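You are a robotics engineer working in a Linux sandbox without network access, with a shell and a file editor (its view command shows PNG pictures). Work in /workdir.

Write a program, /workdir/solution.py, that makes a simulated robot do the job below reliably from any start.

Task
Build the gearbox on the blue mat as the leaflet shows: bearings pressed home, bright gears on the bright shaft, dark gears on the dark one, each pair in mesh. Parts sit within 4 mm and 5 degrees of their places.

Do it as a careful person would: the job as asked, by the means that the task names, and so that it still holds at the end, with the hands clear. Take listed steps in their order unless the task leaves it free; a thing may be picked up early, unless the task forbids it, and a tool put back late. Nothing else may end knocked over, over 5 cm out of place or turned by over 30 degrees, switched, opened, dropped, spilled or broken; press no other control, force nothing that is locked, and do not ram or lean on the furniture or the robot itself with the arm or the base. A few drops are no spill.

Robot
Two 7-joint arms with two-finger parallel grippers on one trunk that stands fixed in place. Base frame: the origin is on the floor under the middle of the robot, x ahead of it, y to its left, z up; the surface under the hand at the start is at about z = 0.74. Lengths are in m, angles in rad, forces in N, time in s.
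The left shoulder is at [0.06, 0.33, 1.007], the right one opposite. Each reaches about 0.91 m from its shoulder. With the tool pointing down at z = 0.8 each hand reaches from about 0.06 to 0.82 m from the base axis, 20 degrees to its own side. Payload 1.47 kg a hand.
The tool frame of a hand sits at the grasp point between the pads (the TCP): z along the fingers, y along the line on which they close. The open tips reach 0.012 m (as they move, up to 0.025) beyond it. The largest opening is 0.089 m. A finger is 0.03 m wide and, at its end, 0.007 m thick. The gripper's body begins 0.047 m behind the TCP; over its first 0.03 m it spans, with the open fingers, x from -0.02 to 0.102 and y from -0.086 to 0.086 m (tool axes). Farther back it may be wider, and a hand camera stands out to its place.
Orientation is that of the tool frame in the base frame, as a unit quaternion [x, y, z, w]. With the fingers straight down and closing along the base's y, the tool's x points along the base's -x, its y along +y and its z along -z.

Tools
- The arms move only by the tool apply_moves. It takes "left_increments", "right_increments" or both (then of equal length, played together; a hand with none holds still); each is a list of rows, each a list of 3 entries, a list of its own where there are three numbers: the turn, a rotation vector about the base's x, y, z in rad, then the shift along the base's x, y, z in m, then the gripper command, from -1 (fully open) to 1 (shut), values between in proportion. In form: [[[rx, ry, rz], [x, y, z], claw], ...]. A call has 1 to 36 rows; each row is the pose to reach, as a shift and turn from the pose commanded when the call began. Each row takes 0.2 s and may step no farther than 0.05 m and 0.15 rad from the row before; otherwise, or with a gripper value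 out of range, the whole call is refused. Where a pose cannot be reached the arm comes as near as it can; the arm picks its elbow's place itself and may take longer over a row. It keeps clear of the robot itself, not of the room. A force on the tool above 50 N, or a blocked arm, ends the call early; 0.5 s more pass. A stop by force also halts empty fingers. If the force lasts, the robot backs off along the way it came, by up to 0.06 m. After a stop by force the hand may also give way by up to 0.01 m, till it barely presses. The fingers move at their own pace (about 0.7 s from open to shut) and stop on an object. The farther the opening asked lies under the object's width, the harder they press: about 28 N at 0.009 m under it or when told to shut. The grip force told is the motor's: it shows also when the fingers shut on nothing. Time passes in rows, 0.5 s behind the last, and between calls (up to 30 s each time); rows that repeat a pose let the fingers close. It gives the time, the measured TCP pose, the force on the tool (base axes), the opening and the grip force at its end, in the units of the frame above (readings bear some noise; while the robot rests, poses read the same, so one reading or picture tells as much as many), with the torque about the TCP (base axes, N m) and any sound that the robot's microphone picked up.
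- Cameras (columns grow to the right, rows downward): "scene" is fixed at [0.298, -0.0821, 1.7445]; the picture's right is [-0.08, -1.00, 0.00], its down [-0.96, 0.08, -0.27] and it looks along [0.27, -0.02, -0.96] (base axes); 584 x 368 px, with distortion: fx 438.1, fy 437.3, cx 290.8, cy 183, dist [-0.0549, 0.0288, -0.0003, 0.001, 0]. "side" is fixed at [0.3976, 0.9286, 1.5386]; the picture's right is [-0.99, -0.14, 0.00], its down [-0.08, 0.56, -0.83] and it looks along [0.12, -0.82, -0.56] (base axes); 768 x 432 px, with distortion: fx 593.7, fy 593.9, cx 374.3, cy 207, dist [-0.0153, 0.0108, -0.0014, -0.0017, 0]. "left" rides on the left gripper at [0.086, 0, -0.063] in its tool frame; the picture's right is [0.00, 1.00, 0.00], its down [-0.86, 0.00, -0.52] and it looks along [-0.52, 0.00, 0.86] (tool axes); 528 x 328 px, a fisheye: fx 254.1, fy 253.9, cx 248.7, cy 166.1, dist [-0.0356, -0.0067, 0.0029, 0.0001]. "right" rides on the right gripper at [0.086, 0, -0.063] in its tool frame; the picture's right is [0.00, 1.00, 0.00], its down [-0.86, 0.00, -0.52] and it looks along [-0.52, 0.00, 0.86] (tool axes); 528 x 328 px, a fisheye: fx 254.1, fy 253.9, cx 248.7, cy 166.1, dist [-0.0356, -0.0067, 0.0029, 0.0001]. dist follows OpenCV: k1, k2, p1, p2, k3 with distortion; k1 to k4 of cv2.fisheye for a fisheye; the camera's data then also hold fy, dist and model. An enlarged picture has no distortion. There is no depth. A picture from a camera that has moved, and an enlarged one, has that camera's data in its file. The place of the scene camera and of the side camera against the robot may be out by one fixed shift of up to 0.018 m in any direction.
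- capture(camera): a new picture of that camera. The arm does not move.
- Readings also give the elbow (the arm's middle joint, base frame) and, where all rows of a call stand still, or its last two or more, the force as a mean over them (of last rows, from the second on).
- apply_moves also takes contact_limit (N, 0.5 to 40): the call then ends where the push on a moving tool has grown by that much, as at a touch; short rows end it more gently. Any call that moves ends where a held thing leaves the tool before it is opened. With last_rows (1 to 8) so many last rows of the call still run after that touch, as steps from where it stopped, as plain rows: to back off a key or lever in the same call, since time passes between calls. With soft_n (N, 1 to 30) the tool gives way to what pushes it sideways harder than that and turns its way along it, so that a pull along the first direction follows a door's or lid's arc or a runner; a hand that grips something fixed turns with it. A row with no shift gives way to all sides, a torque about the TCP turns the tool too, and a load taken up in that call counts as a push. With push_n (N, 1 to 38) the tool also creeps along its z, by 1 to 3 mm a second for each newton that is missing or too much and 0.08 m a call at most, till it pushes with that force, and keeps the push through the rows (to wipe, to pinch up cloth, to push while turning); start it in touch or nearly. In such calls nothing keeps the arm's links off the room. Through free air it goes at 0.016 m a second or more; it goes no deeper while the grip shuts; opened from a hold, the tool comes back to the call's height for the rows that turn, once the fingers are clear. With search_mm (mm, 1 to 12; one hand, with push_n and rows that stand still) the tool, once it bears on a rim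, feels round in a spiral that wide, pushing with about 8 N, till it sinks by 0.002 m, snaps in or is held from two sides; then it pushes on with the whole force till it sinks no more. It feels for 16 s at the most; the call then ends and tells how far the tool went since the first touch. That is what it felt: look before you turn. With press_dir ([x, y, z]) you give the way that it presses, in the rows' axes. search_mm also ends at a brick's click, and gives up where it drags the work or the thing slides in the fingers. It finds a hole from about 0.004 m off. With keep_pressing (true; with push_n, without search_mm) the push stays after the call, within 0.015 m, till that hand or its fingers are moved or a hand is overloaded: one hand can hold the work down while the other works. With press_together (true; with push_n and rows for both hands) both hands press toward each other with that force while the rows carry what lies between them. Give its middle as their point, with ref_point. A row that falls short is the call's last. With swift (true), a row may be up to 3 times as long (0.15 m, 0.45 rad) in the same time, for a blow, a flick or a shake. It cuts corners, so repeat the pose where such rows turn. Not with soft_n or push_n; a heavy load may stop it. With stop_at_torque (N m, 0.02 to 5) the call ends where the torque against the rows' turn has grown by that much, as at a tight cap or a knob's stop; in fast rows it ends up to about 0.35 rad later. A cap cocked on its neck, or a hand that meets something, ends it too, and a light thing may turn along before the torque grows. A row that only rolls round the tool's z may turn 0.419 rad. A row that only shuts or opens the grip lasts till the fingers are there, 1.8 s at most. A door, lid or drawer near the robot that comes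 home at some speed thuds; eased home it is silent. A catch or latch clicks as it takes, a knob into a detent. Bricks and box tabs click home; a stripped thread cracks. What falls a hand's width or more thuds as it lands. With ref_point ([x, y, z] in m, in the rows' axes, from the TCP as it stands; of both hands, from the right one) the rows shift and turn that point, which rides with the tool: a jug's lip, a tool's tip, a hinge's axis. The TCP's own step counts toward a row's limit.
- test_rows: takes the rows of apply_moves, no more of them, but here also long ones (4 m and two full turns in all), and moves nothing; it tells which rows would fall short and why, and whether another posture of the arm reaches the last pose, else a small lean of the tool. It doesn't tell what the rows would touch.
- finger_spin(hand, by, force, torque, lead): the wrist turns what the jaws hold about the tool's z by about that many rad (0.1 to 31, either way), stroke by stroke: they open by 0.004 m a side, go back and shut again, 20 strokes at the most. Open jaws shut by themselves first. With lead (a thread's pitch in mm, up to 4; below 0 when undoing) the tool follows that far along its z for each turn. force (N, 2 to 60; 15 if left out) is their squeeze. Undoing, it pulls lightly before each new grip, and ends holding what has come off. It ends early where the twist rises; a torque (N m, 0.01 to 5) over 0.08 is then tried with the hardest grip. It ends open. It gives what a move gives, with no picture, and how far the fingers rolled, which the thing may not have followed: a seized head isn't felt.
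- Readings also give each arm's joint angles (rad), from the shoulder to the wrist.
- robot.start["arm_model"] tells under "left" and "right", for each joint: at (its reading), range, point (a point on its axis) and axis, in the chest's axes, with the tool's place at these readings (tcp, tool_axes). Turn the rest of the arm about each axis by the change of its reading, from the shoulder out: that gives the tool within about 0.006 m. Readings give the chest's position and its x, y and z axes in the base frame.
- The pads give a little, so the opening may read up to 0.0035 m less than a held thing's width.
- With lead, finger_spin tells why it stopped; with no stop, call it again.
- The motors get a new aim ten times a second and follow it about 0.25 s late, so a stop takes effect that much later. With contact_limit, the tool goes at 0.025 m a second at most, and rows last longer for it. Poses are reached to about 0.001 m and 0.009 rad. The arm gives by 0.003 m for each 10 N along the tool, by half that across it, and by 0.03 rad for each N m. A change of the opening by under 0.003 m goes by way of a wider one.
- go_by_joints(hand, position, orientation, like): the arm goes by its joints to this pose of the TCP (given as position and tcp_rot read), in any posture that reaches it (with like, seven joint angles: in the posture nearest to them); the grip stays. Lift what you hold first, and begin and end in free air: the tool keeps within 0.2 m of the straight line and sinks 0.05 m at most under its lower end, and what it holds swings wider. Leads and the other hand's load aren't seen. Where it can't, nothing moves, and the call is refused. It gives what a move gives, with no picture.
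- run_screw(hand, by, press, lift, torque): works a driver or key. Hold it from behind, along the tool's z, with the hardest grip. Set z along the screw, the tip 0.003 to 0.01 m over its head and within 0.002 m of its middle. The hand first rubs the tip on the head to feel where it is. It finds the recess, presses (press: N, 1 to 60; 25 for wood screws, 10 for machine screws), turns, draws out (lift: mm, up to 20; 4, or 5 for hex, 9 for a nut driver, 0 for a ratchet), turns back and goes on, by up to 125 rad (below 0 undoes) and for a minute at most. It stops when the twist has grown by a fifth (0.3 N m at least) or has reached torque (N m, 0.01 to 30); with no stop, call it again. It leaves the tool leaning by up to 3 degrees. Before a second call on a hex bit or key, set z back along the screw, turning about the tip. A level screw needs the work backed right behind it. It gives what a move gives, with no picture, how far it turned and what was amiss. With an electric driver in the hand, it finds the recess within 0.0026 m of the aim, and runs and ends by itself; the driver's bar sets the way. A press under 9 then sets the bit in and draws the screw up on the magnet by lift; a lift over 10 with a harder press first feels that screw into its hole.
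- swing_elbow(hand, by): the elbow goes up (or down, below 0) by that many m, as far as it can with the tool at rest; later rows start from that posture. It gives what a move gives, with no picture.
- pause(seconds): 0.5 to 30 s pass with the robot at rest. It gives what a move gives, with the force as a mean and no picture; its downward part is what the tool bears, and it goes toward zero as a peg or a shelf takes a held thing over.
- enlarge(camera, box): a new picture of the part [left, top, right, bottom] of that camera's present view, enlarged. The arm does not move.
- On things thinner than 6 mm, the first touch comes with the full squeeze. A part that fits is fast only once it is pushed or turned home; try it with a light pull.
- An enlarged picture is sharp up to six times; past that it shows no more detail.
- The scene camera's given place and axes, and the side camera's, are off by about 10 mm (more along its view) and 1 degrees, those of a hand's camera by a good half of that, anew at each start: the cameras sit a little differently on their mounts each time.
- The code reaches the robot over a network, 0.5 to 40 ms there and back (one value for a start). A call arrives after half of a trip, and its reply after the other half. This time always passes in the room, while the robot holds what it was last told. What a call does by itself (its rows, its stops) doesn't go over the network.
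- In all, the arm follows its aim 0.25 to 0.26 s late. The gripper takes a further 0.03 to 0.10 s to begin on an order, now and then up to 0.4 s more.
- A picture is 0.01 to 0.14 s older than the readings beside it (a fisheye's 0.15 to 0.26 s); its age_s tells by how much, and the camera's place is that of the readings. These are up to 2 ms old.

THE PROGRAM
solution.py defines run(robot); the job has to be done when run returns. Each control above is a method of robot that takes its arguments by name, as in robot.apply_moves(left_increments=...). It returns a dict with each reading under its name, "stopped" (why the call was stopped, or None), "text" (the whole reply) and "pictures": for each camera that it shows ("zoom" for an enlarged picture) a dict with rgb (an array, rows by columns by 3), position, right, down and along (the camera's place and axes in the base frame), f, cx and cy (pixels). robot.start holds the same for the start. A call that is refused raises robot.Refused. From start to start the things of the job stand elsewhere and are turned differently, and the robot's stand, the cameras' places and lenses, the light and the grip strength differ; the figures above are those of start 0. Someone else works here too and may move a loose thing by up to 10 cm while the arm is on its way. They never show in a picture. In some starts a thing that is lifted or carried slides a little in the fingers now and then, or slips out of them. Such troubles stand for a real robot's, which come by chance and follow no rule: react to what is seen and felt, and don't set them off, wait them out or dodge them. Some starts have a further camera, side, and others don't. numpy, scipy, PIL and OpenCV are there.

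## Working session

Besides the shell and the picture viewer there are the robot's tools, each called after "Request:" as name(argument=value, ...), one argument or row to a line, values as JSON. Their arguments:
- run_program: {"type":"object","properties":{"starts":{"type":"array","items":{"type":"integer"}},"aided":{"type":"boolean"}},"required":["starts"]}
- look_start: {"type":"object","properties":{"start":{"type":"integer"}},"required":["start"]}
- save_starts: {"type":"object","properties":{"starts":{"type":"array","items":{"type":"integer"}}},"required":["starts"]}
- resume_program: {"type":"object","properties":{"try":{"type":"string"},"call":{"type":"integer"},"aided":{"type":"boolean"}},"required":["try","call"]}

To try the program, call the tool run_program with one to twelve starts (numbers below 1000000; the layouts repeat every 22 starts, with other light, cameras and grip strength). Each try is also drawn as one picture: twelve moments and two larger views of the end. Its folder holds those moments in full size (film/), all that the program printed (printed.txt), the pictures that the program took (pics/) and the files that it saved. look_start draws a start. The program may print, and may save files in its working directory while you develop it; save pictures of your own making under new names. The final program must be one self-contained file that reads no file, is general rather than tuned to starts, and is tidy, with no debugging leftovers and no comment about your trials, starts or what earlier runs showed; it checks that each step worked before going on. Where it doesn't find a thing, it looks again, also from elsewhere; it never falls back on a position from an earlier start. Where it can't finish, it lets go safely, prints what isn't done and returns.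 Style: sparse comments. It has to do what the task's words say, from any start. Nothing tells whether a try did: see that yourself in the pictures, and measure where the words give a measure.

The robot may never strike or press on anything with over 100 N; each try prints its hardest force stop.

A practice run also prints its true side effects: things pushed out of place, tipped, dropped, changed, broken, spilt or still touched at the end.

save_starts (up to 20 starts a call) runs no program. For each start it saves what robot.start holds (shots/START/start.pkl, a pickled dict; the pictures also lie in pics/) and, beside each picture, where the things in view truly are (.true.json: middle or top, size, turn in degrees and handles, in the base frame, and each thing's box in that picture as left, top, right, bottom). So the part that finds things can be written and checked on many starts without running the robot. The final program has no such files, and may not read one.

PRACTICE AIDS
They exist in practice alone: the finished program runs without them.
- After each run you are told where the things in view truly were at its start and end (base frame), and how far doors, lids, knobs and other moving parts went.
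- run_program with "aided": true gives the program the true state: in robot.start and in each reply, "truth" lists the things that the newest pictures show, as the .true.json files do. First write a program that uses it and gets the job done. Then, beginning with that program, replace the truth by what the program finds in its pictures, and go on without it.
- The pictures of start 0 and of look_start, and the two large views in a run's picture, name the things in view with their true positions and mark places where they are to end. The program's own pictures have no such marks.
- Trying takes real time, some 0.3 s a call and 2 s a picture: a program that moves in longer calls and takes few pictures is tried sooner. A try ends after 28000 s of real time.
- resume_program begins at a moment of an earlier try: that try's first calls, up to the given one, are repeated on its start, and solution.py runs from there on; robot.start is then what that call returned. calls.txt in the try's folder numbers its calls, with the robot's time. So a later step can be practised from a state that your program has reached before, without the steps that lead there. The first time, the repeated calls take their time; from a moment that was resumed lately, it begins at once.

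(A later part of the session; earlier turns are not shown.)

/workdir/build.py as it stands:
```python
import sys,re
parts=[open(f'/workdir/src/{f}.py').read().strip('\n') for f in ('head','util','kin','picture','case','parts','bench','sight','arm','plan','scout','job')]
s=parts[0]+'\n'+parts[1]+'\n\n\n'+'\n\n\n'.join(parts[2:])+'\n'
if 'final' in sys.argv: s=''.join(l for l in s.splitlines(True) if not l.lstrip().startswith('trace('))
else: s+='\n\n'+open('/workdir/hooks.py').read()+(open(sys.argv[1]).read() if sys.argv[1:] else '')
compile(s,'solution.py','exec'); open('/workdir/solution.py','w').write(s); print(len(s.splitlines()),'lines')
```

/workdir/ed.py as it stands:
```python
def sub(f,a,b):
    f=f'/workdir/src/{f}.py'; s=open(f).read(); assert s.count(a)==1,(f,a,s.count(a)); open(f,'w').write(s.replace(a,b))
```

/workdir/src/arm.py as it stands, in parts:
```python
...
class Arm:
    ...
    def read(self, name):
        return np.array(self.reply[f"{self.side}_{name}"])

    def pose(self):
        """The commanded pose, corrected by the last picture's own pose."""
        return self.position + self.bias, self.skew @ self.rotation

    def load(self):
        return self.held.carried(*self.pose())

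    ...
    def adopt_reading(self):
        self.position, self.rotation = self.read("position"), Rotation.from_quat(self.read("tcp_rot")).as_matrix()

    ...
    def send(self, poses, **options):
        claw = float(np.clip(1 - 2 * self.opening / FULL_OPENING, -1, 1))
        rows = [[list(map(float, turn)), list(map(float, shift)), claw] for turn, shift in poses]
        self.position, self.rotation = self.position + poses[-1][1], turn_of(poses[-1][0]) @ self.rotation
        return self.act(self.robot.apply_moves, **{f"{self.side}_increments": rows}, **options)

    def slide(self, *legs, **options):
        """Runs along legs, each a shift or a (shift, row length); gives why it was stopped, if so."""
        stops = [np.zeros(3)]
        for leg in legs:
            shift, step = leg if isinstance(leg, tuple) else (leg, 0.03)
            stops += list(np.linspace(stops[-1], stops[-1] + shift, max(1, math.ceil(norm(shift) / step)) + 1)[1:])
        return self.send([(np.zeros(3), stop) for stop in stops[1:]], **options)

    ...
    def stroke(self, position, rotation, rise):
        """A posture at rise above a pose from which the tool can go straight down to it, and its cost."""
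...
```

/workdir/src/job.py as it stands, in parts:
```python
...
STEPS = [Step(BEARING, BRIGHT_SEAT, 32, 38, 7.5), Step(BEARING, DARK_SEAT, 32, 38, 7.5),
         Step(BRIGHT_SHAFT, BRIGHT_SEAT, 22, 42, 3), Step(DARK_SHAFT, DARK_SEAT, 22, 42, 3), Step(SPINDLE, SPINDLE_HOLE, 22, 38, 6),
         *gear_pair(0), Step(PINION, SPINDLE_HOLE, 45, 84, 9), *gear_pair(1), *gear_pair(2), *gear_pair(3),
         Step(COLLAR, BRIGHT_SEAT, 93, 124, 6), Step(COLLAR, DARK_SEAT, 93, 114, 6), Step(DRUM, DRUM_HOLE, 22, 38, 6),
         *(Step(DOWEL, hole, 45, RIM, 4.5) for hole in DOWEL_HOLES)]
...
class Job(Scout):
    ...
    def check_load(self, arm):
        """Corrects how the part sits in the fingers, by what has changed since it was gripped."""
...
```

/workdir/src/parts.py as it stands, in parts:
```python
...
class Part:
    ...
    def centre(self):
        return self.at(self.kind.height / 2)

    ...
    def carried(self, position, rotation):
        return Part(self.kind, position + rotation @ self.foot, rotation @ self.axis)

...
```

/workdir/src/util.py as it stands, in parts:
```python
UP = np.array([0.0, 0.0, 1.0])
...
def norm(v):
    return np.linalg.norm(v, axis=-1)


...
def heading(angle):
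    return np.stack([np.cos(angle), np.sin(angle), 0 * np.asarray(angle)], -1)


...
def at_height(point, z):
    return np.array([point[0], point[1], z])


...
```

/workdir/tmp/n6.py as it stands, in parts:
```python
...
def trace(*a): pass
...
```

```bash
cd /workdir && ls runs | tail -12 && grep -E "TRIAL|landed|INSIDE|lowered|perturbed|PRINT|grounded" runs/034_start20/log.txt | cut -c1-170 | head -150
```

```text
033_start0
033_start10
033_start11
033_start14
033_start21
033_start4
033_start5
034_start10
034_start11
034_start20
034_start21
034_start3
172s #66 p26 TRIAL 0
176s #69 p27 lowered True 7.49 [-0.41  0.69  0.5 ] [-0.25 -0.39 -0.77]
176s #71 p29 grounded 0.53 -0.44 [-0.16 -0.05 -0.22] -0.22
176s #71 p29 landed [-0.35  0.22 -9.01] aim [-0.  -0.1 -0. ]
180s #75 p31 lowered True 7.32 [ 0.05 -0.72 -0.6 ] [-0.18 -1.22 -0.29]
180s #77 p33 grounded 0.52 -0.43 [ 0.2  -0.01 -0.17] 0.09
180s #77 p33 landed [-1.11 -0.97 -9.  ] aim [0.   0.04 0.  ]
184s #81 p35 lowered True 7.54 [0.15 0.62 0.  ] [ 0.6 -0.1 -0.5]
184s #83 p37 grounded 0.51 -0.27 [ 0.03 -0.03 -0.03] 0.14
184s #83 p37 landed [ 0.7   0.49 -9.  ] aim [-0.   -0.02 -0.  ]
188s #87 p39 lowered True 7.72 [ 0.18 -0.24 -0.5 ] [ 0.28 -0.06 -0.48]
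188s #89 p41 grounded 0.52 -0.18 [ 0.26 -0.03 -0.22] 0.21
188s #89 p41 landed [ 0.19 -0.15 -9.  ] aim [0.   0.01 0.  ]
192s #93 p43 lowered False 0.00 [-0.32  0.26 -0.9 ] [-0.62 -0.81 -1.82]
192s #95 p45 INSIDE [-0.29  0.06  0.14] [-1.07  0.12  0.14] 0.51
195s #98 p46 perturbed [-0.82 -0.    0.75]
195s #98 p46 TRIAL 1
199s #101 p47 lowered True 6.36 [-0.98 -0.37 -0.1 ] [-0.28 -1.04 -0.17]
199s #103 p49 grounded 0.52 0.04 [ 1.17  0.01 -1.13] -0.14
199s #103 p49 landed [ 1.36 -0.65 -9.  ] aim [-0.    0.04  0.  ]
203s #107 p51 lowered True 3.45 [ 1.85 -1.1   0.  ] [-0.2  -0.79 -0.29]
205s #108 p51 lowered False 0.00 [ 2.81 -2.51 -0.4 ] [ 0.1  -0.69  0.65]
205s #110 p53 INSIDE [-0.15  0.13 -2.42] [-1.5   0.27 -2.43] 0.50
208s #113 p54 perturbed [-0.87  0.    0.79]
208s #113 p54 TRIAL 2
212s #116 p55 lowered True 7.74 [-0.12 -0.34 -0.1 ] [ 1.03  0.3  -0.83]
212s #118 p57 grounded 0.53 -0.51 [ 0.34 -0.03 -0.26] 0.21
212s #118 p57 landed [-2.33  0.8  -8.99] aim [ 0.   -0.04 -0.  ]
216s #122 p59 lowered True 7.31 [ 0.18 -0.24 -0.  ] [0.1 0.4 0. ]
216s #124 p61 grounded 0.52 -0.54 [-0.05 -0.    0.01] -0.14
216s #124 p61 landed [ 0.05  0.7  -9.  ] aim [-0.    0.02  0.  ]
220s #128 p63 lowered True 6.25 [ 0.14 -0.02 -1.  ] [-0.98 -0.62  0.91]
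220s #130 p65 grounded 0.51 -0.37 [ 0.18 -0.01 -0.17] 0.06
220s #130 p65 landed [ 0.83 -0.24 -9.  ] aim [ 0.   -0.01 -0.  ]
224s #134 p67 lowered True 6.80 [0.37 0.66 0.3 ] [ 0.01 -1.47  0.43]
224s #136 p69 grounded 0.53 -0.28 [ 0.09 -0.01 -0.06] 0.09
224s #136 p69 landed [ 0.25  0.63 -9.  ] aim [-0.  0.  0.]
228s #140 p71 lowered True 8.17 [ 0.58 -0.43 -0.3 ] [-0.01 -0.58 -0.79]
228s #142 p73 grounded 0.52 -0.44 [-0.01 -0.    0.01] 0.00
228s #142 p73 landed [-1.7  -1.07 -9.  ] aim [-0.7  0.   0. ]
232s #146 p75 lowered True 7.54 [ 0.19 -1.24  0.3 ] [ 0.2  -0.57 -0.28]
232s #148 p77 grounded 0.53 -0.22 [-0.08 -0.04  0.09] 0.04
232s #148 p77 landed [ 1.19  0.06 -9.  ] aim [ 0.7  -0.04 -0.  ]
235s #152 p79 lowered True 7.91 [-0.2  0.1  0.3] [-0.32 -1.01 -0.43]
235s #154 p81 grounded 0.52 -0.20 [ 0.24 -0.01 -0.23] 0.03
235s #154 p81 landed [ 0.25  0.32 -9.  ] aim [-0.    0.38  0.  ]
239s #158 p83 lowered True 7.46 [-0.27  0.68 -0.8 ] [-0.4 -1.6  0.1]
239s #160 p85 grounded 0.52 -0.84 [-0.63 -0.01  0.54] -0.00
239s #160 p85 landed [ 0.02 -0.88 -9.  ] aim [ 0.   -0.35 -0.  ]
242s #164 p87 lowered True 7.15 [ 1.2  -0.09  0.1 ] [-0.1 -0.9 -0.3]
242s #166 p89 grounded 0.51 -0.12 [ 0.52 -0.04 -0.4 ] 0.30
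242s #166 p89 landed [-0.01  0.74 -9.03] aim [-0.7   0.32  0.  ]
246s #170 p91 lowered True 7.64 [ 0.37  0.66 -0.7 ] [-0.32 -0.47 -0.3 ]
246s #172 p93 grounded 0.50 -0.43 [-0.18 -0.03  0.1 ] -0.14
246s #172 p93 landed [ 0.47 -0.73 -9.  ] aim [ 0.7  -0.33 -0.  ]
250s #176 p95 lowered True 6.82 [0.54 0.29 0.  ] [-0.11 -0.73 -0.24]
250s #178 p97 grounded 0.51 -0.04 [ 0.56  0.02 -0.52] -0.09
250s #178 p97 landed [-0.4  -0.17 -9.  ] aim [-1.4   0.04  0.  ]
254s #182 p99 lowered True 8.20 [ 1.33  0.39 -0.7 ] [ 0.19  0.41 -0.41]
254s #184 p101 grounded 0.51 -0.31 [-0.34 -0.01  0.29] -0.00
254s #184 p101 landed [-0.5   1.02 -9.  ] aim [ 1.4  -0.03 -0.  ]
257s #188 p103 lowered True 7.45 [-0.08 -0.56 -1.1 ] [-0.89 -0.19 -0.08]
257s #190 p105 grounded 0.50 -0.16 [ 0.03 -0.02 -0.02] 0.12
257s #190 p105 landed [ 0.71  0.54 -9.  ] aim [-0.   -0.01 -0.  ]
261s #194 p107 lowered True 7.76 [-0.18 -0.26 -0.1 ] [-0.21 -1.81 -0.61]
261s #196 p109 grounded 0.51 -0.46 [-0.1   0.    0.11] 0.04
261s #196 p109 landed [-0.46 -0.86 -9.  ] aim [-0.7  -0.33  0.  ]
265s #200 p111 lowered True 8.32 [ 1.06  0.43 -0.1 ] [ 0.49 -0.39 -1.1 ]
265s #202 p113 grounded 0.52 0.13 [ 0.39 -0.02 -0.34] 0.26
265s #202 p113 landed [ 1.06  0.98 -9.05] aim [ 0.7   0.33 -0.  ]
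268s #206 p115 lowered True 7.77 [-0.1 -0.2 -0.1] [ 1.1  0.2 -0.1]
268s #208 p117 grounded 0.51 -0.48 [-0.3  -0.03  0.25] -0.11
268s #208 p117 landed [-1.65 -0.3  -9.02] aim [-0.    0.69  0.  ]
272s #212 p119 lowered True 7.05 [-0.07  0.58 -1.1 ] [-0.21 -1.37  0.02]
272s #214 p121 grounded 0.49 -0.50 [-0.21 -0.    0.15] -0.23
272s #214 p121 landed [ 0.47 -1.24 -9.  ] aim [ 0.   -0.68 -0.  ]
276s #218 p123 lowered True 8.02 [ 0.1 -0.3 -0.2] [-0.4  -0.61 -0.51]
276s #220 p125 grounded 0.53 -0.49 [ 0.09 -0.03 -0.03] 0.30
276s #220 p125 landed [-2.57 -0.82 -9.03] aim [-2.1  -0.03  0.01]
280s #224 p127 lowered True 7.15 [ 0.18 -0.24 -0.6 ] [ 0.8  -2.01 -0.11]
280s #226 p129 grounded 0.50 0.21 [ 0.39 -0.03 -0.34] 0.17
280s #226 p129 landed [ 2.38 -1.26 -9.07] aim [ 2.1   0.   -0.01]
285s #231 p131 TRIAL 0
289s #234 p132 lowered True 8.65 [ 0.8   0.11 -0.3 ] [-1.53  0.5  -1.42]
289s #236 p134 grounded 0.54 0.21 [ 0.19 -0.02 -0.19] -0.11
289s #236 p134 landed [-0.85  1.8  -9.04] aim [0.   0.01 0.  ]
293s #240 p136 lowered True 4.76 [-0.05  1.22 -0.3 ] [ 0.63 -0.72 -0.29]
295s #241 p136 lowered False 0.00 [-0.73  1.45  0.21] [ 0.73 -0.92  0.98]
295s #243 p138 INSIDE [ 0.31 -0.26 -2.74] [-0.36 -0.22 -2.74] 0.49
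299s #246 p139 perturbed [ 0.09  0.   -0.08]
299s #246 p139 TRIAL 1
302s #249 p140 lowered True 9.48 [ 0.58  0.07 -0.2 ] [ 0.16 -1.65 -1.92]
302s #251 p142 grounded 0.51 0.39 [-0.12 -0.07  0.11] -0.10
302s #251 p142 landed [-0.13 -2.16 -9.02] aim [ 0.   -0.05  0.  ]
306s #255 p144 lowered True 7.69 [-0.07 -1.06  0.3 ] [ 0.1  0.2 -0.3]
306s #257 p146 grounded 0.53 -0.13 [-0.25 -0.02  0.16] -0.21
306s #257 p146 landed [-0.44  0.8  -9.  ] aim [-0.    0.05 -0.  ]
310s #261 p148 lowered True 7.68 [ 0.02  0.14 -1.1 ] [-1.   -0.19 -0.19]
310s #263 p150 grounded 0.52 -0.23 [-0.15 -0.02  0.15] 0.14
310s #263 p150 landed [-0.56  1.26 -9.  ] aim [-0.  0. -0.]
314s #267 p152 lowered True 6.84 [-0.04 -0.28  0.1 ] [ 0.19 -0.48  0.41]
314s #269 p154 grounded 0.53 -0.27 [ 0.02  0.   -0.05] -0.26
314s #269 p154 landed [ 0.09 -1.29 -9.  ] aim [-0.    0.02 -0.  ]
318s #273 p156 lowered True 7.95 [ 0.08  0.06 -1.5 ] [-0.33 -1.99 -0.82]
318s #275 p158 grounded 0.51 -0.42 [-0.14  0.    0.12] -0.06
318s #275 p158 landed [ 0.17  0.12 -9.  ] aim [-0.7  0.   0. ]
322s #279 p160 lowered True 7.02 [-0.4 -0.3  0.7] [ 1.73 -0.38  0.25]
322s #281 p162 grounded 0.51 -0.35 [ 0.05  0.   -0.01] 0.14
322s #281 p162 landed [-0.45 -0.82 -9.  ] aim [ 0.7  0.  -0. ]
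326s #285 p164 lowered True 6.59 [0.32 0.24 0.6 ] [ 0.1  -0.5   0.91]
326s #287 p166 grounded 0.50 -0.11 [ 0.17 -0.04 -0.13] 0.09
326s #287 p166 landed [-0.77 -0.25 -9.  ] aim [-0.    0.31 -0.  ]
329s #291 p168 lowered True 6.71 [ 0.1  0.2 -0.2] [ 0.   -0.61  0.79]
329s #293 p170 grounded 0.51 -0.34 [-0.17 -0.01  0.1 ] -0.18
329s #293 p170 landed [-0.04  0.77 -9.  ] aim [ 0.   -0.32  0.  ]
333s #297 p172 lowered True 7.27 [-0.98  0.13  0.3 ] [-0.21 -0.8  -0.32]
333s #299 p174 grounded 0.52 -0.16 [ 0.27  0.   -0.26] -0.04
333s #299 p174 landed [-0.35 -0.06 -9.  ] aim [-0.7   0.36  0.  ]
337s #303 p176 lowered True 8.11 [ 0.54 -0.71 -2.  ] [ 0.12 -0.43 -1.  ]
337s #305 p178 grounded 0.51 -0.27 [-0.24 -0.01  0.21] -0.02
337s #305 p178 landed [ 0.57 -0.4  -9.  ] aim [ 0.7  -0.36 -0.  ]
341s #309 p180 lowered True 8.21 [ 0.05  0.42 -0.4 ] [ 0.21 -0.19 -0.68]
341s #311 p182 grounded 0.53 -0.67 [-0.3  -0.05  0.32] 0.27
341s #311 p182 landed [-1.98  0.03 -8.99] aim [-1.4  -0.03  0.  ]
344s #315 p184 lowered True 6.95 [ 0.08 -0.44  0.2 ] [-0.23 -1.71  0.06]
344s #317 p186 grounded 0.49 -0.44 [ 0.04 -0.06 -0.02] -0.13
344s #317 p186 landed [ 1.05  0.17 -9.  ] aim [ 1.4  -0.01 -0.  ]
348s #321 p188 lowered True 7.52 [-0.42  0.06 -1.3 ] [-0.31 -0.9  -0.21]
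348s #323 p190 grounded 0.53 -0.41 [ 0.08 -0.05 -0.11] 0.16
348s #323 p190 landed [ 1.01 -1.28 -9.  ] aim [-0.    0.01 -0.  ]
352s #327 p192 lowered False 0.00 [ 1.32 -0.25  0.2 ] [-0.56 -0.31  0.1 ]
352s #329 p194 INSIDE [-0.63 -0.02 -1.5 ] [-1.79  0.15 -1.5 ] 0.48
355s #332 p195 perturbed [-0.54 -0.    0.49]
355s #332 p195 TRIAL 2
360s #335 p196 lowered True 7.72 [ 0.18 -0.24 -1.  ] [ 1.36 -0.55 -1.38]
360s #337 p198 grounded 0.52 -0.18 [ 0.97 -0.03 -0.84] 0.19
360s #337 p198 landed [-0.77 -0.4  -9.  ] aim [-0.    0.01  0.  ]
363s #341 p200 lowered True 7.44 [ 0.08 -0.44 -0.4 ] [ 0.81 -0.87 -0.07]
363s #343 p202 grounded 0.48 -0.19 [-0.22 -0.02  0.15] -0.21
363s #343 p202 landed [ 0.56 -0.27 -9.  ] aim [ 0.    0.01 -0.  ]
367s #347 p204 lowered True 7.53 [-0.57 -0.57  0.5 ] [-0.31 -0.69 -0.31]
367s #349 p206 grounded 0.50 -0.48 [-0.21 -0.02  0.22] 0.04
367s #349 p206 landed [-0.34  0.1  -9.  ] aim [0.   0.01 0.  ]
371s #353 p208 lowered False 0.00 [ 1.41 -1.68 -1.51] [ 0.06 -0.81  1.05]
371s #355 p210 INSIDE [-0.67  0.03 -2.7 ] [-1.34  0.05 -2.7 ] 0.48
374s #358 p211 perturbed [-0.32  0.    0.29]
374s #358 p211 TRIAL 3
379s #361 p212 lowered True 6.22 [-0.26 -0.32 -0.2 ] [-0.7  -0.45  0.55]
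379s #363 p214 grounded 0.49 -0.36 [ 0.46 -0.03 -0.42] -0.00
379s #363 p214 landed [-0.2   0.19 -9.  ] aim [-0.   -0.01  0.  ]
```

```bash
cd /workdir && cat src/sight.py
```

```text
PLAN_STEP = 0.0008
LEAST_TINTS = {"red": (0.07, -0.033, -0.037), "seal": (0.036, -0.016, -0.02), "gold": (0.036, 0.014, -0.05),
               "green": (-0.04, 0.05, -0.01), "blue": (-0.06, -0.012, 0.072)}


def ways(shifts=(), turns=()):
    """The freedoms of a fit: shifts and turns, each as large as is to be expected."""
    return np.array([(*shift, 0, 0, 0) for shift in shifts] + [(0, 0, 0, *turn) for turn in turns])


def ways_on_table(part):
    return ways(0.003 * np.eye(3)[:2], [] if part.upright else [0.06 * UP])


def ways_in_space(part):
    return ways(0.004 * np.eye(3), 0.1 * frame_of(part.axis).T[:2])


def peaks(score, count):
    cells = np.argwhere((score == cv2.dilate(score, np.ones((9, 9)))) & (score > 0.15))
    return sorted(map(tuple, cells), key=lambda cell: -score[cell])[:count]


def ramp(value, low, high):
    return float(np.clip((value - low) / (high - low), 0, 1))


def colour_match(colour, samples):
    levels, tints = samples[:2].mean(1), samples / (samples.sum(1, keepdims=True) + 1e-6) - 1 / 3
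    if colour not in LEAST_TINTS:
        shade = ramp(levels.min(), 0.62, 0.8) if colour == "steel" else ramp(levels[0], 0.82, 0.7) * ramp(levels[0], 0.25, 0.35)
        return shade * ramp(norm(tints).max(), 0.05, 0.03)
    least = np.array(LEAST_TINTS[colour])
    amounts = tints @ least / (least @ least)
    ends = ramp(amounts[2] / max(amounts[:2].min(), 1e-6), 1, 0.7) if len(amounts) > 2 else ramp(levels[0], 0.45, 0.6)
    return ramp(amounts[:2].min(), 0.4, 0.9) * ramp(unit(tints[:2].mean(0)) @ unit(least), 0.86, 0.95) * ends


def tooth_match(part, picture):
    teeth = part.kind.teeth
    colours = picture.sample(picture.smooth, picture.project(part.ring(0.9 * teeth, 9.5, 8 * teeth)[0]))
    power = (abs(np.fft.rfft(colours, axis=0) / len(colours)) ** 2).sum(1)
    return min(1.0, 0.4 + 1.2 * math.sqrt(power[teeth] / (power[8:teeth + 8].sum() + 0.005)))


def paint_match(part, picture):
    """From 0 to 1: how well the colour of the face or the flank is the kind's."""
    kind, sight = part.kind, unit(picture.eye - part.centre)
    if not kind.long and sight @ part.axis < 0:
        part = part.flipped()
    matches = []
    if sight @ part.axis > 0.4:
        matches.append(colour_match(kind.colour, np.array([picture.colour(part.ring(*ring)[0]) for ring in kind.paint])))
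    if kind is DARK_SHAFT or (not part.upright and (kind.slender or kind is COLLAR)):
        line, across = segment(part.at(0.3 * kind.height), part.at(0.8 * kind.height), 20)[0], unit(np.cross(part.axis, sight))
        for side in (-0.6, 0, 0.6) if kind.colour == "steel" else (0,):
            out = kind.holds[0][0] * MM * (side * across + math.sqrt(1 - side ** 2) * np.cross(across, part.axis))
            matches.append(colour_match(kind.colour, picture.colour(line + out)[None]))
    return max(matches, default=0.6)


def seen_outline(bench, part, picture, known=None, close=False):
    """The part's edges that the picture shows; None if too few."""
    points, tangents, sides = part.outline(picture.eye, close)
    shown = (sides >= 0) & picture.shows(picture.project(points)) & picture.past_fingers(points)
    if not shown.any() or (part.upright and not picture.shows(picture.project(part.at(part.kind.height)))):
        return None
    shown[shown] = ~bench.hidden(points[shown], picture.eye, known)
    return (points[shown], tangents[shown], sides[shown]) if shown.sum() > (0.55 if part.upright else 0.35) * (sides >= 0).sum() else None


def fit_shape(bench, part, pictures, freedoms, known=None, span=0.0, close=False):
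    """The part moved till its edges lie on those of the pictures, with a score from 0 to 1 for each that shows it; or None."""
    seen = {picture: seen_outline(bench, part, picture, known, close) for picture in pictures}
    pictures = [picture for picture in pictures if seen[picture] is not None]
    if not pictures:
        return None
    centre, start = part.centre, np.zeros(6)

    def outline(amounts, picture):
        change, (points, tangents, _) = start + amounts @ freedoms, seen[picture]
        turn = turn_of(change[3:])
        return centre + change[:3] + (points - centre) @ turn.T, tangents @ turn.T

    if span:
        shifts = square_grid(0, span, 0.0008).reshape(-1, 3)[:, :2] @ unit(freedoms[:2, :3])
        points, tangents, _ = seen[pictures[0]]
        start[:3] = shifts[pictures[0].edge_support(points[::2] + shifts[:, None], tangents[::2], 0.0009).mean(1).argmax()]
    scale = pictures[0].focus[0] / norm(pictures[0].eye - centre)
    widths = (0.001, 0.0006) if len(freedoms) < 3 else (0.002, 0.0012, 0.0007)
    amounts = fit_edges(pictures, outline, np.zeros(len(freedoms)), np.ones(len(freedoms)), [max(1.5, width * scale) for width in widths + (0.0003,) * close])
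    sights = []
    for picture in pictures:
        support, sides = picture.edge_support(*outline(amounts, picture), 0.0007), seen[picture][2]
        weakest = min([support[sides == side].mean() for side in range(4) if (sides == side).sum() > 5] + [1])
        sights.append((max(support.mean() if part.upright else (support.mean() + weakest) / 2, 0), picture.eye))
    change = start + amounts @ freedoms
    return replace(part.moved(change[:3], change[3:]), sights=tuple(sights))


def sighted(bench, part, pictures, freedoms, known=None, span=0.0):
    """As fit_shape, the scores also weighed by colour and teeth."""
    part = fit_shape(bench, part, pictures, freedoms, known, span)
    if part is not None:
        showing = [picture for picture in pictures if any(np.array_equal(picture.eye, eye) for _, eye in part.sights)]
        paint = np.mean([paint_match(part, each) * (tooth_match(part, each) if part.kind.teeth and part.upright else 1) for each in showing])
        part.sights = tuple((score * paint, eye) for score, eye in part.sights)
    return part


def fair_sight(part, picture):
    sight = picture.eye - part.centre
    return norm(sight) < 0.52 and unit(sight)[2] > 0.6


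def clashes(part, other):
    balls = part.balls()
    return (other.gap(balls[:, :3]) - balls[:, 3]).min() < -0.005 or part.gap(other.centre) < -0.002


# ---- parts that stand on the table

def standing_guesses(bench, picture, kinds):
    middle = at_height(picture.middle(), bench.case.pose[2])
    cells = square_grid(middle, min(0.2, 0.7 * norm(middle - picture.eye) * picture.size[0] / picture.focus[0]), PLAN_STEP)
    support = cv2.resize(bench.support(cells[1::3, 1::3]), cells.shape[:2], interpolation=cv2.INTER_NEAREST)
    feet, fields, guesses = cells + np.nan_to_num(support)[..., None] * MM * UP, {}, []
    for kind in kinds:
        if kind in (BRIGHT_SHAFT, DARK_SHAFT, SPINDLE):
            guesses += bench.rack_places(kind)
        if kind in (BRIGHT_SHAFT, DARK_SHAFT):
            continue
        level = kind.marks[0][1]
        if round(level / 3) not in fields:
            fields[round(level / 3)] = picture.plan_edges(feet + level * MM * UP)
        rings = joined([circle(0, radius * MM, 64) for radius, height in kind.marks if abs(height - level) < 2])
        score = match(fields[round(level / 3)], *rings, PLAN_STEP) * np.isfinite(support)
        guesses += [Part(kind, feet[cell].copy(), UP) for cell in peaks(score, 16 if kind.slender else 4)]
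    return guesses


def recheck(bench, picture):
    """Corrects the known standing parts by a picture, and forgets those that it shows are not there."""
    for part in sorted((each for each in bench.loose if each.upright), key=lambda each: each.score):
        found = sighted(bench, part, [picture], ways_on_table(part), part, 0.004) if fair_sight(part, picture) else None
        if found is None:
            continue
        if found.score < (0.15 if part.sure else 0.24):
            bench.loose.remove(part)
            continue
        if norm(picture.eye - part.centre) < 1.2 * min(norm(eye - part.centre) for _, eye in part.sights) + 0.05:
            part.foot, part.axis = found.foot, found.axis
        part.sights += found.sights


def discover(bench, picture, kinds):
    """Adds the standing parts that a picture shows, in place of weaker ones at the same spot."""
    found = []
    for guess in standing_guesses(bench, picture, kinds):
        rivals = [part for part in bench.loose if clashes(guess, part)]
        if any(part.sights[-1][0] > 0.6 or (part.kind == guess.kind and norm(part.foot - guess.foot) < 0.002) for part in rivals):
            continue
        if fair_sight(guess, picture) and paint_match(guess, picture) > 0.15:
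            found.append(sighted(bench, guess, [picture], ways_on_table(guess), next(iter(rivals), None), 0.007 * guess.kind.long))
    for part in sorted((each for each in found if each and each.score > 0.33), key=lambda each: -each.score):
        rivals = [other for other in bench.loose if clashes(part, other)]
        if all(part.score > other.score + 0.1 * other.sure for other in rivals) and not any(clashes(part, other) for other in bench.fitted):
            if (rivals or seen_outline(bench, part, picture) is not None) and (part.kind.long or bench.fixture_gap(part.skin()).min() > -0.004):
                bench.loose = [other for other in bench.loose if other not in rivals] + [part]


# ---- parts that lie anyhow

def aspects(kind):
    """Axes, in a camera's frame, for all the ways that a kind can look."""
    reach, axes = max(kind.height / 2, kind.radius), []
    for tilt in (0.6, 0.9, 1.15, 1.57) if kind.slender else (0.2, 0.55, 0.8, 1.0, 1.2, 1.45):
        count = min(math.ceil(2 * reach * math.sin(tilt)), 72 if kind.slender else 20)
        axes += list(heading(around(count)) * math.sin(tilt) - math.cos(tilt) * UP)
    return np.array(axes)


def in_sight(bench, guess, picture, known=None):
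    near = guess.centre + 0.015 * unit(picture.eye - guess.centre)
    return fair_sight(guess, picture) and picture.shows(picture.project(near), 10) and not bench.hidden(near[None], picture.eye, known)[0]


def fallen_guesses(bench, picture, kind, count=6):
    """Poses in which the picture may show the part; their depth and their slope toward the eye are rough."""
    middle, axes, stride = picture.middle() - picture.eye, aspects(kind), 3 if kind.long else 2
    view, pixel = frame_of(unit(middle)), 0.0007 / norm(middle)
    angles = square_grid(0, math.atan(0.55 * picture.size[0] / picture.focus[0]), pixel)
    rays = (angles * np.sinc(norm(angles) / math.pi)[..., None] + np.cos(norm(angles))[..., None] * UP) @ view.T
    field, pad = picture.plan_edges(picture.eye + rays, True), 130
    maps = [np.maximum(field @ way - 0.6 * norm(field), 0) for way in doubled(heading(around(12) / 2)).astype(np.float32)]
    maps = np.array([cv2.GaussianBlur(cv2.dilate(each, np.ones((3, 3))), (0, 0), 0.5 * stride) for each in maps]) / 0.4
    maps = np.pad(maps - 0.8 * cv2.GaussianBlur(maps.mean(0), (0, 0), 4), ((0, 0), (pad, pad), (pad, pad)))
    points, tangents, sides = (values[:, ::2] for values in Part(kind, -axes * kind.height / 2 * MM, axes).outline(-0.3 * UP))
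    channels = np.round(np.arctan2(-tangents[..., 1], tangents[..., 0]) / math.pi * 12).astype(int) % 12
    busy = cv2.GaussianBlur(norm(field), (0, 0), kind.radius)[::stride, ::stride] > 0.03
    found = []
    for distance in norm(middle) * 0.93 ** np.arange(-3, 7):
        centres, likely = picture.eye + distance * rays[::stride, ::stride], busy.copy()
        likely[busy] = abs(bench.solid_gap(centres[busy]) - 0.01) < 0.019
        cells = np.ravel_multi_index(stride * np.argwhere(likely).T + pad, maps.shape[1:])
        offsets = np.clip(np.round(points[..., :2] / distance / pixel).astype(int), -pad, pad) @ [maps.shape[2], 1] + channels * maps[0].size
        scores = []
        for offset, side in zip(offsets, sides):
            members = (side[side >= 0, None] == np.unique(side[side >= 0])).astype(np.float32)
            means = maps.ravel()[cells[:, None] + offset[side >= 0]] @ (members / members.sum(0))
            scores.append(0.75 * means.mean(1) + 0.25 * means.min(1))
        best, which = np.zeros(busy.shape), np.zeros(busy.shape, int)
        best[likely], which[likely] = np.max(scores, 0), np.argmax(scores, 0)
        for cell in peaks(best, 2 * count):
            axis = view @ frame_of(unit(centres[cell] - picture.eye) @ view) @ axes[which[cell]]
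            guess = Part(kind, centres[cell] - axis * kind.height / 2 * MM, axis)
            if in_sight(bench, guess, picture):
                found.append((best[cell] * (0.3 + paint_match(guess, picture)), guess))
    guesses = []
    for _, guess in sorted(found, key=lambda each: -each[0]):
        if all(norm(unit(guess.centre - picture.eye) - unit(other.centre - picture.eye)) > 0.025 for other in guesses):
            guesses.append(guess)
    return guesses[:count]


def best_pose(part, pictures, changes):
    """Of these changes (shift, turn) to a part's pose, the one whose edges the pictures bear out best."""
    moved, total = part.moved(changes[:, :3], changes[:, 3:]), 0
    for picture in pictures:
        points, tangents, sides = (values[:, ::3] for values in moved.outline(picture.eye))
        shown = (sides >= 0) & picture.shows(picture.project(points)) & picture.past_fingers(points)
        total = total + (picture.edge_support(points, tangents, crisp=True) * shown).sum(1) / (shown.sum(1) + 8)
    return replace(moved, foot=moved.foot[total.argmax()], axis=moved.axis[total.argmax()])


def lattice(*spans):
    """All sums of one step out of each span; a span is a change and the multiples of it."""
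    return sum(np.multiply.outer(steps, change) for (change, _), steps in zip(spans, np.meshgrid(*(span[1] for span in spans)))).reshape(-1, 6)


def free_fit(bench, guess, pictures, known):
    kind, ray = guess.kind, unit(guess.centre - pictures[0].eye)
    depth, slope = ways([ray], [unit(np.cross(guess.axis, ray))])
    part = best_pose(guess, pictures, lattice((depth, np.arange(-0.03, 0.031, 0.003)), (slope, np.arange(-1.7, 1.71, 0.1 if kind.long else 0.2))))
    scatter = np.random.default_rng(0).normal(size=(250, 5)) * [1, 1, 1, *[1 if kind.long else 2.5] * 2]
    scatter[0] = 0
    for size in (0.5, 0.35, 0.2):
        part = best_pose(part, pictures, size * scatter @ ways_in_space(part))
        if kind.long:
            part = best_pose(part, pictures, lattice((ways([part.axis])[0], np.arange(-0.024, 0.025, 0.0008))))
    part = fit_shape(bench, part if kind.long or part.axis[2] > 0 else part.flipped(), pictures, ways_in_space(part), known)
    return part and sighted(bench, part, pictures, ways_in_space(part), known)


def level_fits(bench, part, pictures, known):
    """The part standing or lying on the level that it is nearest to."""
    tilt = 0 if part.upright else part.kind.lying_tilt
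    axis = math.sin(tilt) * unit(part.axis * [1, 1, 0]) + math.cos(tilt) * UP
    for level in {0, np.nan_to_num(bench.support(part.centre[None])[0])}:
        centre = at_height(part.centre, bench.case.pose[2] + level * MM + part.kind.ride(tilt))
        if abs(centre[2] - part.centre[2]) < 0.006:
            guess = Part(part.kind, centre - axis * part.kind.height / 2 * MM, axis)
            yield sighted(bench, guess, pictures, ways_on_table(guess), known, 0.003)


def placed_in_space(bench, guess, pictures, known=None):
    """A rough guess fitted to all the pictures that show it; None unless it rests on something."""
    pictures = [each for each in pictures if in_sight(bench, guess, each, known)][:4]
    if len(pictures) < 2:
        return None
    fits = [free_fit(bench, start, pictures, known) for start in (guess, guess.flipped())[:1 + guess.kind.long]]
    free = max(filter(None, fits), key=lambda fit: fit.score, default=None)
    if free is None:
        return None
    fits = [(0.05 + fit.score, fit) for fit in level_fits(bench, free, pictures, known) if fit] + [(free.score, free)]
    deepest = 0.012 if bench.in_case(free.centre) else 0.005
    fits = [(score, fit) for score, fit in fits
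            if bench.solid_gap(fit.skin(), known).min() > -deepest and bench.footing_gap(fit.skin(), known).min() < 0.005]
    return max(fits, key=lambda each: each[0])[1] if fits else None


def newness(bench, part, earlier):
    """The part with its scores lowered by as much as earlier pictures show of it: then it is only a feature of the fixtures."""
    skin = part.skin()
    if min(bench.fixture_gap(skin).min(), bench.room_gap(skin).min()) > 0.004 and not bench.in_case(part.centre):
        return part
    fits = [fit_shape(bench, part, [picture], 0.3 * ways_in_space(part)) for picture in earlier if in_sight(bench, part, picture)]
    shown = np.mean([fit.score for fit in fits if fit] or [0])
    return replace(part, sights=tuple((score - shown, eye) for score, eye in part.sights))


# ---- a part in the fingers, and in the case

def ways_in_fingers(rotation):
    x, y, z = rotation.T
    return ways([0.002 * x, 0.002 * z, 0.001 * y], [0.03 * y])


def slipped_pose(bench, load, picture):
    """Of all the ways that a part can have slid and swung between the pads, the one that the picture bears out best."""
    position, rotation = picture.tool()
    closing, fits = rotation[:, 1], []
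    lever = load.centre - load.at(np.clip((position + 0.02 * rotation[:, 2] - load.foot) @ load.axis / MM, 0, load.kind.height))
    ahead, down, swing = ways([np.cross(closing, UP), -UP], [closing])
    for first in np.arange(-1.8, 1.8, 0.4):
        angles = first + np.arange(0, 0.4, 0.033 if load.kind.long else 0.08)
        changes = lattice((ahead, np.arange(-0.005, 0.0051, 0.001)), (down, np.arange(-0.004, 0.0131, 0.001)), (swing, angles))
        changes[:, :3] += turn_of(changes[:, 3:]) @ lever - lever
        fits.append(fit_shape(bench, best_pose(load, [picture], changes), [picture], ways_in_fingers(rotation)))
    return max(filter(None, fits), key=lambda fit: fit.score, default=None)


def case_offset(bench, picture, place, load=None, guess=None):
    """How far this place of the case lies from where it is thought to be, as seen in this one picture."""
    guess = np.median(bench.lifts) * UP if guess is None else guess
    points, tangents = bench.case.lay(*joined(rim_holes()))
    shown = picture.shows(picture.project(points), 8) & picture.past_fingers(points) & ~bench.hidden(points, picture.eye)
    if load is not None:
        shown &= load.gap(sight_lines(points, picture.eye)).min(1) > 0.001
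    if shown.sum() < 30:
        return guess

    def holes(change, _):
        return points[shown] + change[:3] + change[3] * np.cross(UP, points[shown] - place), tangents[shown]

    change = fit_edges([picture], holes, np.append(guess, 0), np.array([0.001, 0.001, 0.0005, 0.008]), (6, 3, 2))
    support = picture.edge_support(*holes(change, picture), 0.0005).mean()
    trace("case offset", change * 1e3, shown.sum(), support)
    if support < 0.5 or norm(change[:3]) > 0.003:
        return guess
    bench.lifts.append(change[2])
    return change[:3]


def seen_above(bench, home, picture, most):
    """The part as the picture shows it at its place or up to most above; None if it doesn't."""
    offset, fits = case_offset(bench, picture, home.foot), []
    known = next((part for part in bench.fitted if norm(part.foot - home.foot) < 1e-6), None)
    for high in np.arange(0, most, 0.002):
        fit = fit_shape(bench, home.moved(offset + high * UP), [picture], ways([0.004 * UP, *0.0002 * np.eye(3)[:2]]), known)
        if fit:
            fits.append((fit.score - 0.05 * (high > 0) - 2 * high, fit.moved(-offset)))
    score, best = max(fits, key=lambda each: each[0], default=(0, None))
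    trace("above", best, best and (best.foot - home.foot) * 1e3)
    return best if score > 0.3 and best.foot[2] > home.foot[2] - 0.002 else None


class Coverage:
    """How well the pictures of a search have shown each place of the table."""

    def __init__(self, bench, focus):
        cells = square_grid(bench.mat.spot((-100, 50)), 0.46, 0.02)
        heights, (x, y, _) = bench.support(cells), bench.mat.local(cells)
        if focus is not None:
            heights[bench.in_case(cells)] = RIM
        self.bench, self.pictures = bench, []
        self.cells = cells + (np.nan_to_num(heights)[..., None] + 14) * MM * UP
        self.interest = np.isfinite(heights) * np.clip(1.2 + (MAT_HALF[0] + x) / 180, 0, 1) * np.clip(1 + (MAT_HALF[1] - y) / 120, 0, 1)
        if focus is not None:
            self.interest *= 0.1 + np.exp(-(norm((cells - focus)[..., :2]) / 0.15) ** 2)
        self.unseen = np.ones(heights.shape)

    @property
    def open_share(self):
        return (self.interest * self.unseen).sum() / self.interest.sum()

    def covers(self, point):
        return norm((self.cells[self.interest > 0] - point)[:, :2]).min() < 0.1

    def add(self, picture):
        self.pictures.append(picture)
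        sight = picture.eye - self.cells
        shown = (self.interest > 0) & (norm(sight) < 0.5) & (unit(sight)[..., 2] > 0.65) & picture.past_fingers(self.cells)
        shown &= picture.shows(picture.project(self.cells), 30) & picture.shows(picture.project(self.cells + 0.05 * UP), 10)
        shown[shown] = ~self.bench.hidden(self.cells[shown], picture.eye)
        self.unseen[shown] *= 0.15

    def next_target(self, near, blur):
        gain = cv2.GaussianBlur(self.interest * self.unseen ** 2, (0, 0), blur) * (self.interest > 0)
        target = self.cells[np.unravel_index((gain / (1 + norm(self.cells - near))).argmax(), gain.shape)]
        self.unseen *= 1 - 0.6 * np.exp(-(norm(self.cells - target) / 0.07) ** 2)
        return target
```

```bash
cd /workdir && cat src/util.py && sed -n 1,75p src/parts.py && cp -r src src_bak_0815 && cat ed.py
```

```text
UP = np.array([0.0, 0.0, 1.0])
DOWN = np.diag([-1.0, 1.0, -1.0])


class Trouble(Exception):
    pass


def norm(v):
    return np.linalg.norm(v, axis=-1)


def unit(v):
    return v / (norm(v)[..., None] + 1e-12)


def wrap(angle, period=2 * math.pi):
    return (angle + period / 2) % period - period / 2


def turn_of(rotvec):
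    return Rotation.from_rotvec(rotvec).as_matrix()


def heading(angle):
    return np.stack([np.cos(angle), np.sin(angle), 0 * np.asarray(angle)], -1)


def around(count):
    return np.arange(count) * (2 * math.pi / count)


def at_height(point, z):
    return np.array([point[0], point[1], z])


def hand_rotation(yaw, pitch=0.0):
    """Fingers down, the hand camera looking along yaw; pitch leans the fingers that way."""
    return turn_of(np.multiply.outer(yaw, UP)) @ turn_of([0, -pitch, 0]) @ DOWN


def frame_of(axis):
    """A rotation that takes the vertical to axis."""
    return turn_of(unit(np.cross(UP, axis + [1e-9, 0, 0])) * math.acos(np.clip(axis[2], -1, 1)))
@dataclass(frozen=True)
class Kind:
    """A turned part, in mm."""
    name: str
    stack: tuple  # (radius, top) of its cylinders from the foot up
    marks: tuple  # (radius, height) of its round edges, the one to look for first
    colour: str
    paint: tuple  # (radius, height) of circles of that colour; a third one lies just outside it
    holds: tuple  # (radius, height of the finger tips) of the ways to hold it, the best first
    teeth: int = 0
    details: tuple = ()  # more edges, seen only from close by

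    @property
    def height(self):
        return self.stack[-1][1]

    @property
    def radius(self):
        return max(self.stack)[0]

    @property
    def slender(self):
        return self.height > 1.9 * self.radius

    @property
    def long(self):
        """The others are alike at both ends."""
        return self.height > 40

    @property
    def lying_tilt(self):
        return math.pi / 2 + (2.5 / (self.height - 23) if (9, 23) in self.stack else 0)

    def cylinders(self):
        return [(radius, low, top) for (radius, top), low in zip(self.stack, [0] + [top for _, top in self.stack])]

    def ride(self, tilt):
        """The height of its centre when it touches a table at that tilt."""
        return max(radius * math.sin(tilt) + (self.height / 2 - end) * math.cos(tilt) for radius, *ends in self.cylinders() for end in ends) * MM


def band(inner, outer, level):
    return (0.7 * inner + 0.3 * outer, level), (0.3 * inner + 0.7 * outer, level), (outer + 1.4, level)


def gear(name, teeth, colour, hub, ring):
    tip = 0.9 * teeth + 1.8
    return Kind(name, ((hub, 2), (tip, 10), (hub, 12)), ((ring, 10.1), (hub, 10.1), (6.8, 11.5)), colour,
                band(hub, ring, 10.1), ((tip - 0.2, 2.5), (tip - 0.2, 4), (tip - 0.2, 5.5)), teeth)


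def shaft(name, stub, length, colour):
    return Kind(name, ((6, stub), (9, 23), (6.5, length)), ((4.6, length), (6.5, length - 2.3), (9, 23), (9, stub), (5.2, 0.5)), colour,
                ((2.5, length),), ((6.5, length - 24), (6.5, length - 14)))


BEARING = Kind("bearing", ((14, 10),), ((11.75, 9.3), (8.1, 9.6), (13.8, 9.7), (6.1, 9.4)), "seal", band(8.2, 11.75, 9.3), ((14, 4.5), (14, 5.5)))
COLLAR = Kind("collar", ((11, 9),), ((11, 8.3), (6.6, 8.3)), "gold", band(6.6, 11, 9), ((11, 2.5), (11, 4.5)), details=((10.35, 9), (7.3, 9)))
DOWEL = Kind("dowel", ((5, 20),), ((5, 19.15), (3.15, 19.15), (5, 0.6)), "steel", ((4.1, 19.7),), ((5, 11), (5, 14)),
             details=((4.3, 20), (3.85, 20)))
DRUM = Kind("shift drum", ((6, 16), (16, 70), (7, 84)), ((16, 69.3), (6.2, 84), (16, 16.7), (5.6, 0.3)), "steel", ((3, 84), (13.5, 70)),
            ((16, 51), (16, 60), (7, 73)), details=((15.3, 70), (7, 83.2)))
BRIGHT_SHAFT, DARK_SHAFT = shaft("bright shaft", 20, 102, "steel"), shaft("dark shaft", 20, 92, "dark")
SPINDLE = shaft("spindle", 16, 62, "gold")
PINION = replace(gear("kick pinion", 22, "gold", 9.9, 15.4), paint=band(6.6, 9.4, 12))
BRIGHT_GEARS = (replace(gear("bright red gear", 13, "seal", 9, 9), marks=((8.85, 12), (7.35, 12), (6.6, 11.3)), paint=band(7.35, 8.85, 12)),
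                gear("bright yellow gear", 17, "gold", 9.3, 12.8), gear("bright green gear", 20, "green", 9.3, 14.75),
                gear("bright blue gear", 23, "blue", 10.4, 15.8))
DARK_GEARS = (gear("dark red gear", 31, "red", 14.4, 20), gear("dark yellow gear", 27, "gold", 12.4, 18),
              gear("dark green gear", 24, "green", 10.9, 16.45), gear("dark blue gear", 21, "blue", 9.3, 14.9))
SIGHT_STEP = math.radians(5)
KIT = [BEARING, COLLAR, DOWEL] * 2 + [DRUM, BRIGHT_SHAFT, DARK_SHAFT, SPINDLE, PINION, *BRIGHT_GEARS, *DARK_GEARS]


def slab_gap(*beyond):
def sub(f,a,b):
    f=f'/workdir/src/{f}.py'; s=open(f).read(); assert s.count(a)==1,(f,a,s.count(a)); open(f,'w').write(s.replace(a,b))
```

```bash
cd /workdir && python - <<'E'
from ed import sub
sub('job','''                trace("landed", (arm.held_look.carried(*arm.pose()).foot - home.foot - offset) @ arm.rotation * 1e3, "aim", (aim + arm.held_look.centre[1] * closing) @ arm.rotation * 1e3)
''','''                trace("landed", (arm.held_look.carried(*arm.pose()).foot - home.foot - offset) @ arm.rotation * 1e3, "aim", (aim + arm.held_look.centre[1] * closing) @ arm.rotation * 1e3)
                if self.rub(arm, home.foot + offset + aim) > 0.003:
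                    self.check_load(arm)
                    if arm.load().foot[2] < edge - 0.003:
                        return True
''')
sub('job','''    def twist(self, arm):''','''    def rub(self, arm, hole):
        """Rubs the held part's foot lightly over the edge in a spiral, so that it sinks in where the hole is; gives how far it sank."""
        share, level = np.sqrt(np.linspace(0, 1, 34)), arm.read("position")[2]
        spiral = at_height(hole - arm.load().foot, 0) + 0.0015 * share[:, None] * heading(6 * math.pi * share)
        arm.send([(np.zeros(3), shift) for shift in spiral], press_dir=[0, 0, -1], **self.rub_options)
        arm.adopt_reading()
        trace("rubbed", self.rub_options, (level - arm.read("position")[2]) * 1e3, arm.read("ft_force"), arm.reply["text"][:300])
        return level - arm.read("position")[2]

    def twist(self, arm):''')
E
cat > tmp/x_rub.py <<'E'
STEPS[:]=STEPS[-2:]
PECKS=((0,0),)*4+PECKS[2:6]
_ins=Job.insert; _rng=np.random.default_rng(); _rub=Job.rub; _V=[dict(push_n=2.5,soft_n=2),dict(push_n=5,soft_n=2),dict(push_n=3),dict(push_n=4,soft_n=1)]; _c=[0]
def _r(s,arm,hole):
    s.rub_options=_V[_c[0]%len(_V)]; _c[0]+=1
    return _rub(s,arm,hole)
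Job.rub=_r
def _insert(s,arm,stroke,step):
    for k in range(5):
        trace('TRIAL',k)
        ok=_ins(s,arm,stroke,step)
        if not ok or k==4: return ok
        home=s.home(step); s.check_load(arm)
        trace('INSIDE',(arm.held_look.carried(*arm.pose()).foot-home.foot)@arm.rotation*1e3)
        arm.slide((0.012*UP,0.002),0.02*UP); d=_rng.normal(size=3)*0.005*[1,1,0]; arm.slide(d); s.check_load(arm)
        if norm(arm.held.axis-stroke.held.axis)>0.04: trace('TILTED'); return False
Job.insert=_insert
E
python build.py tmp/x_rub.py
```

```text
2393 lines
```

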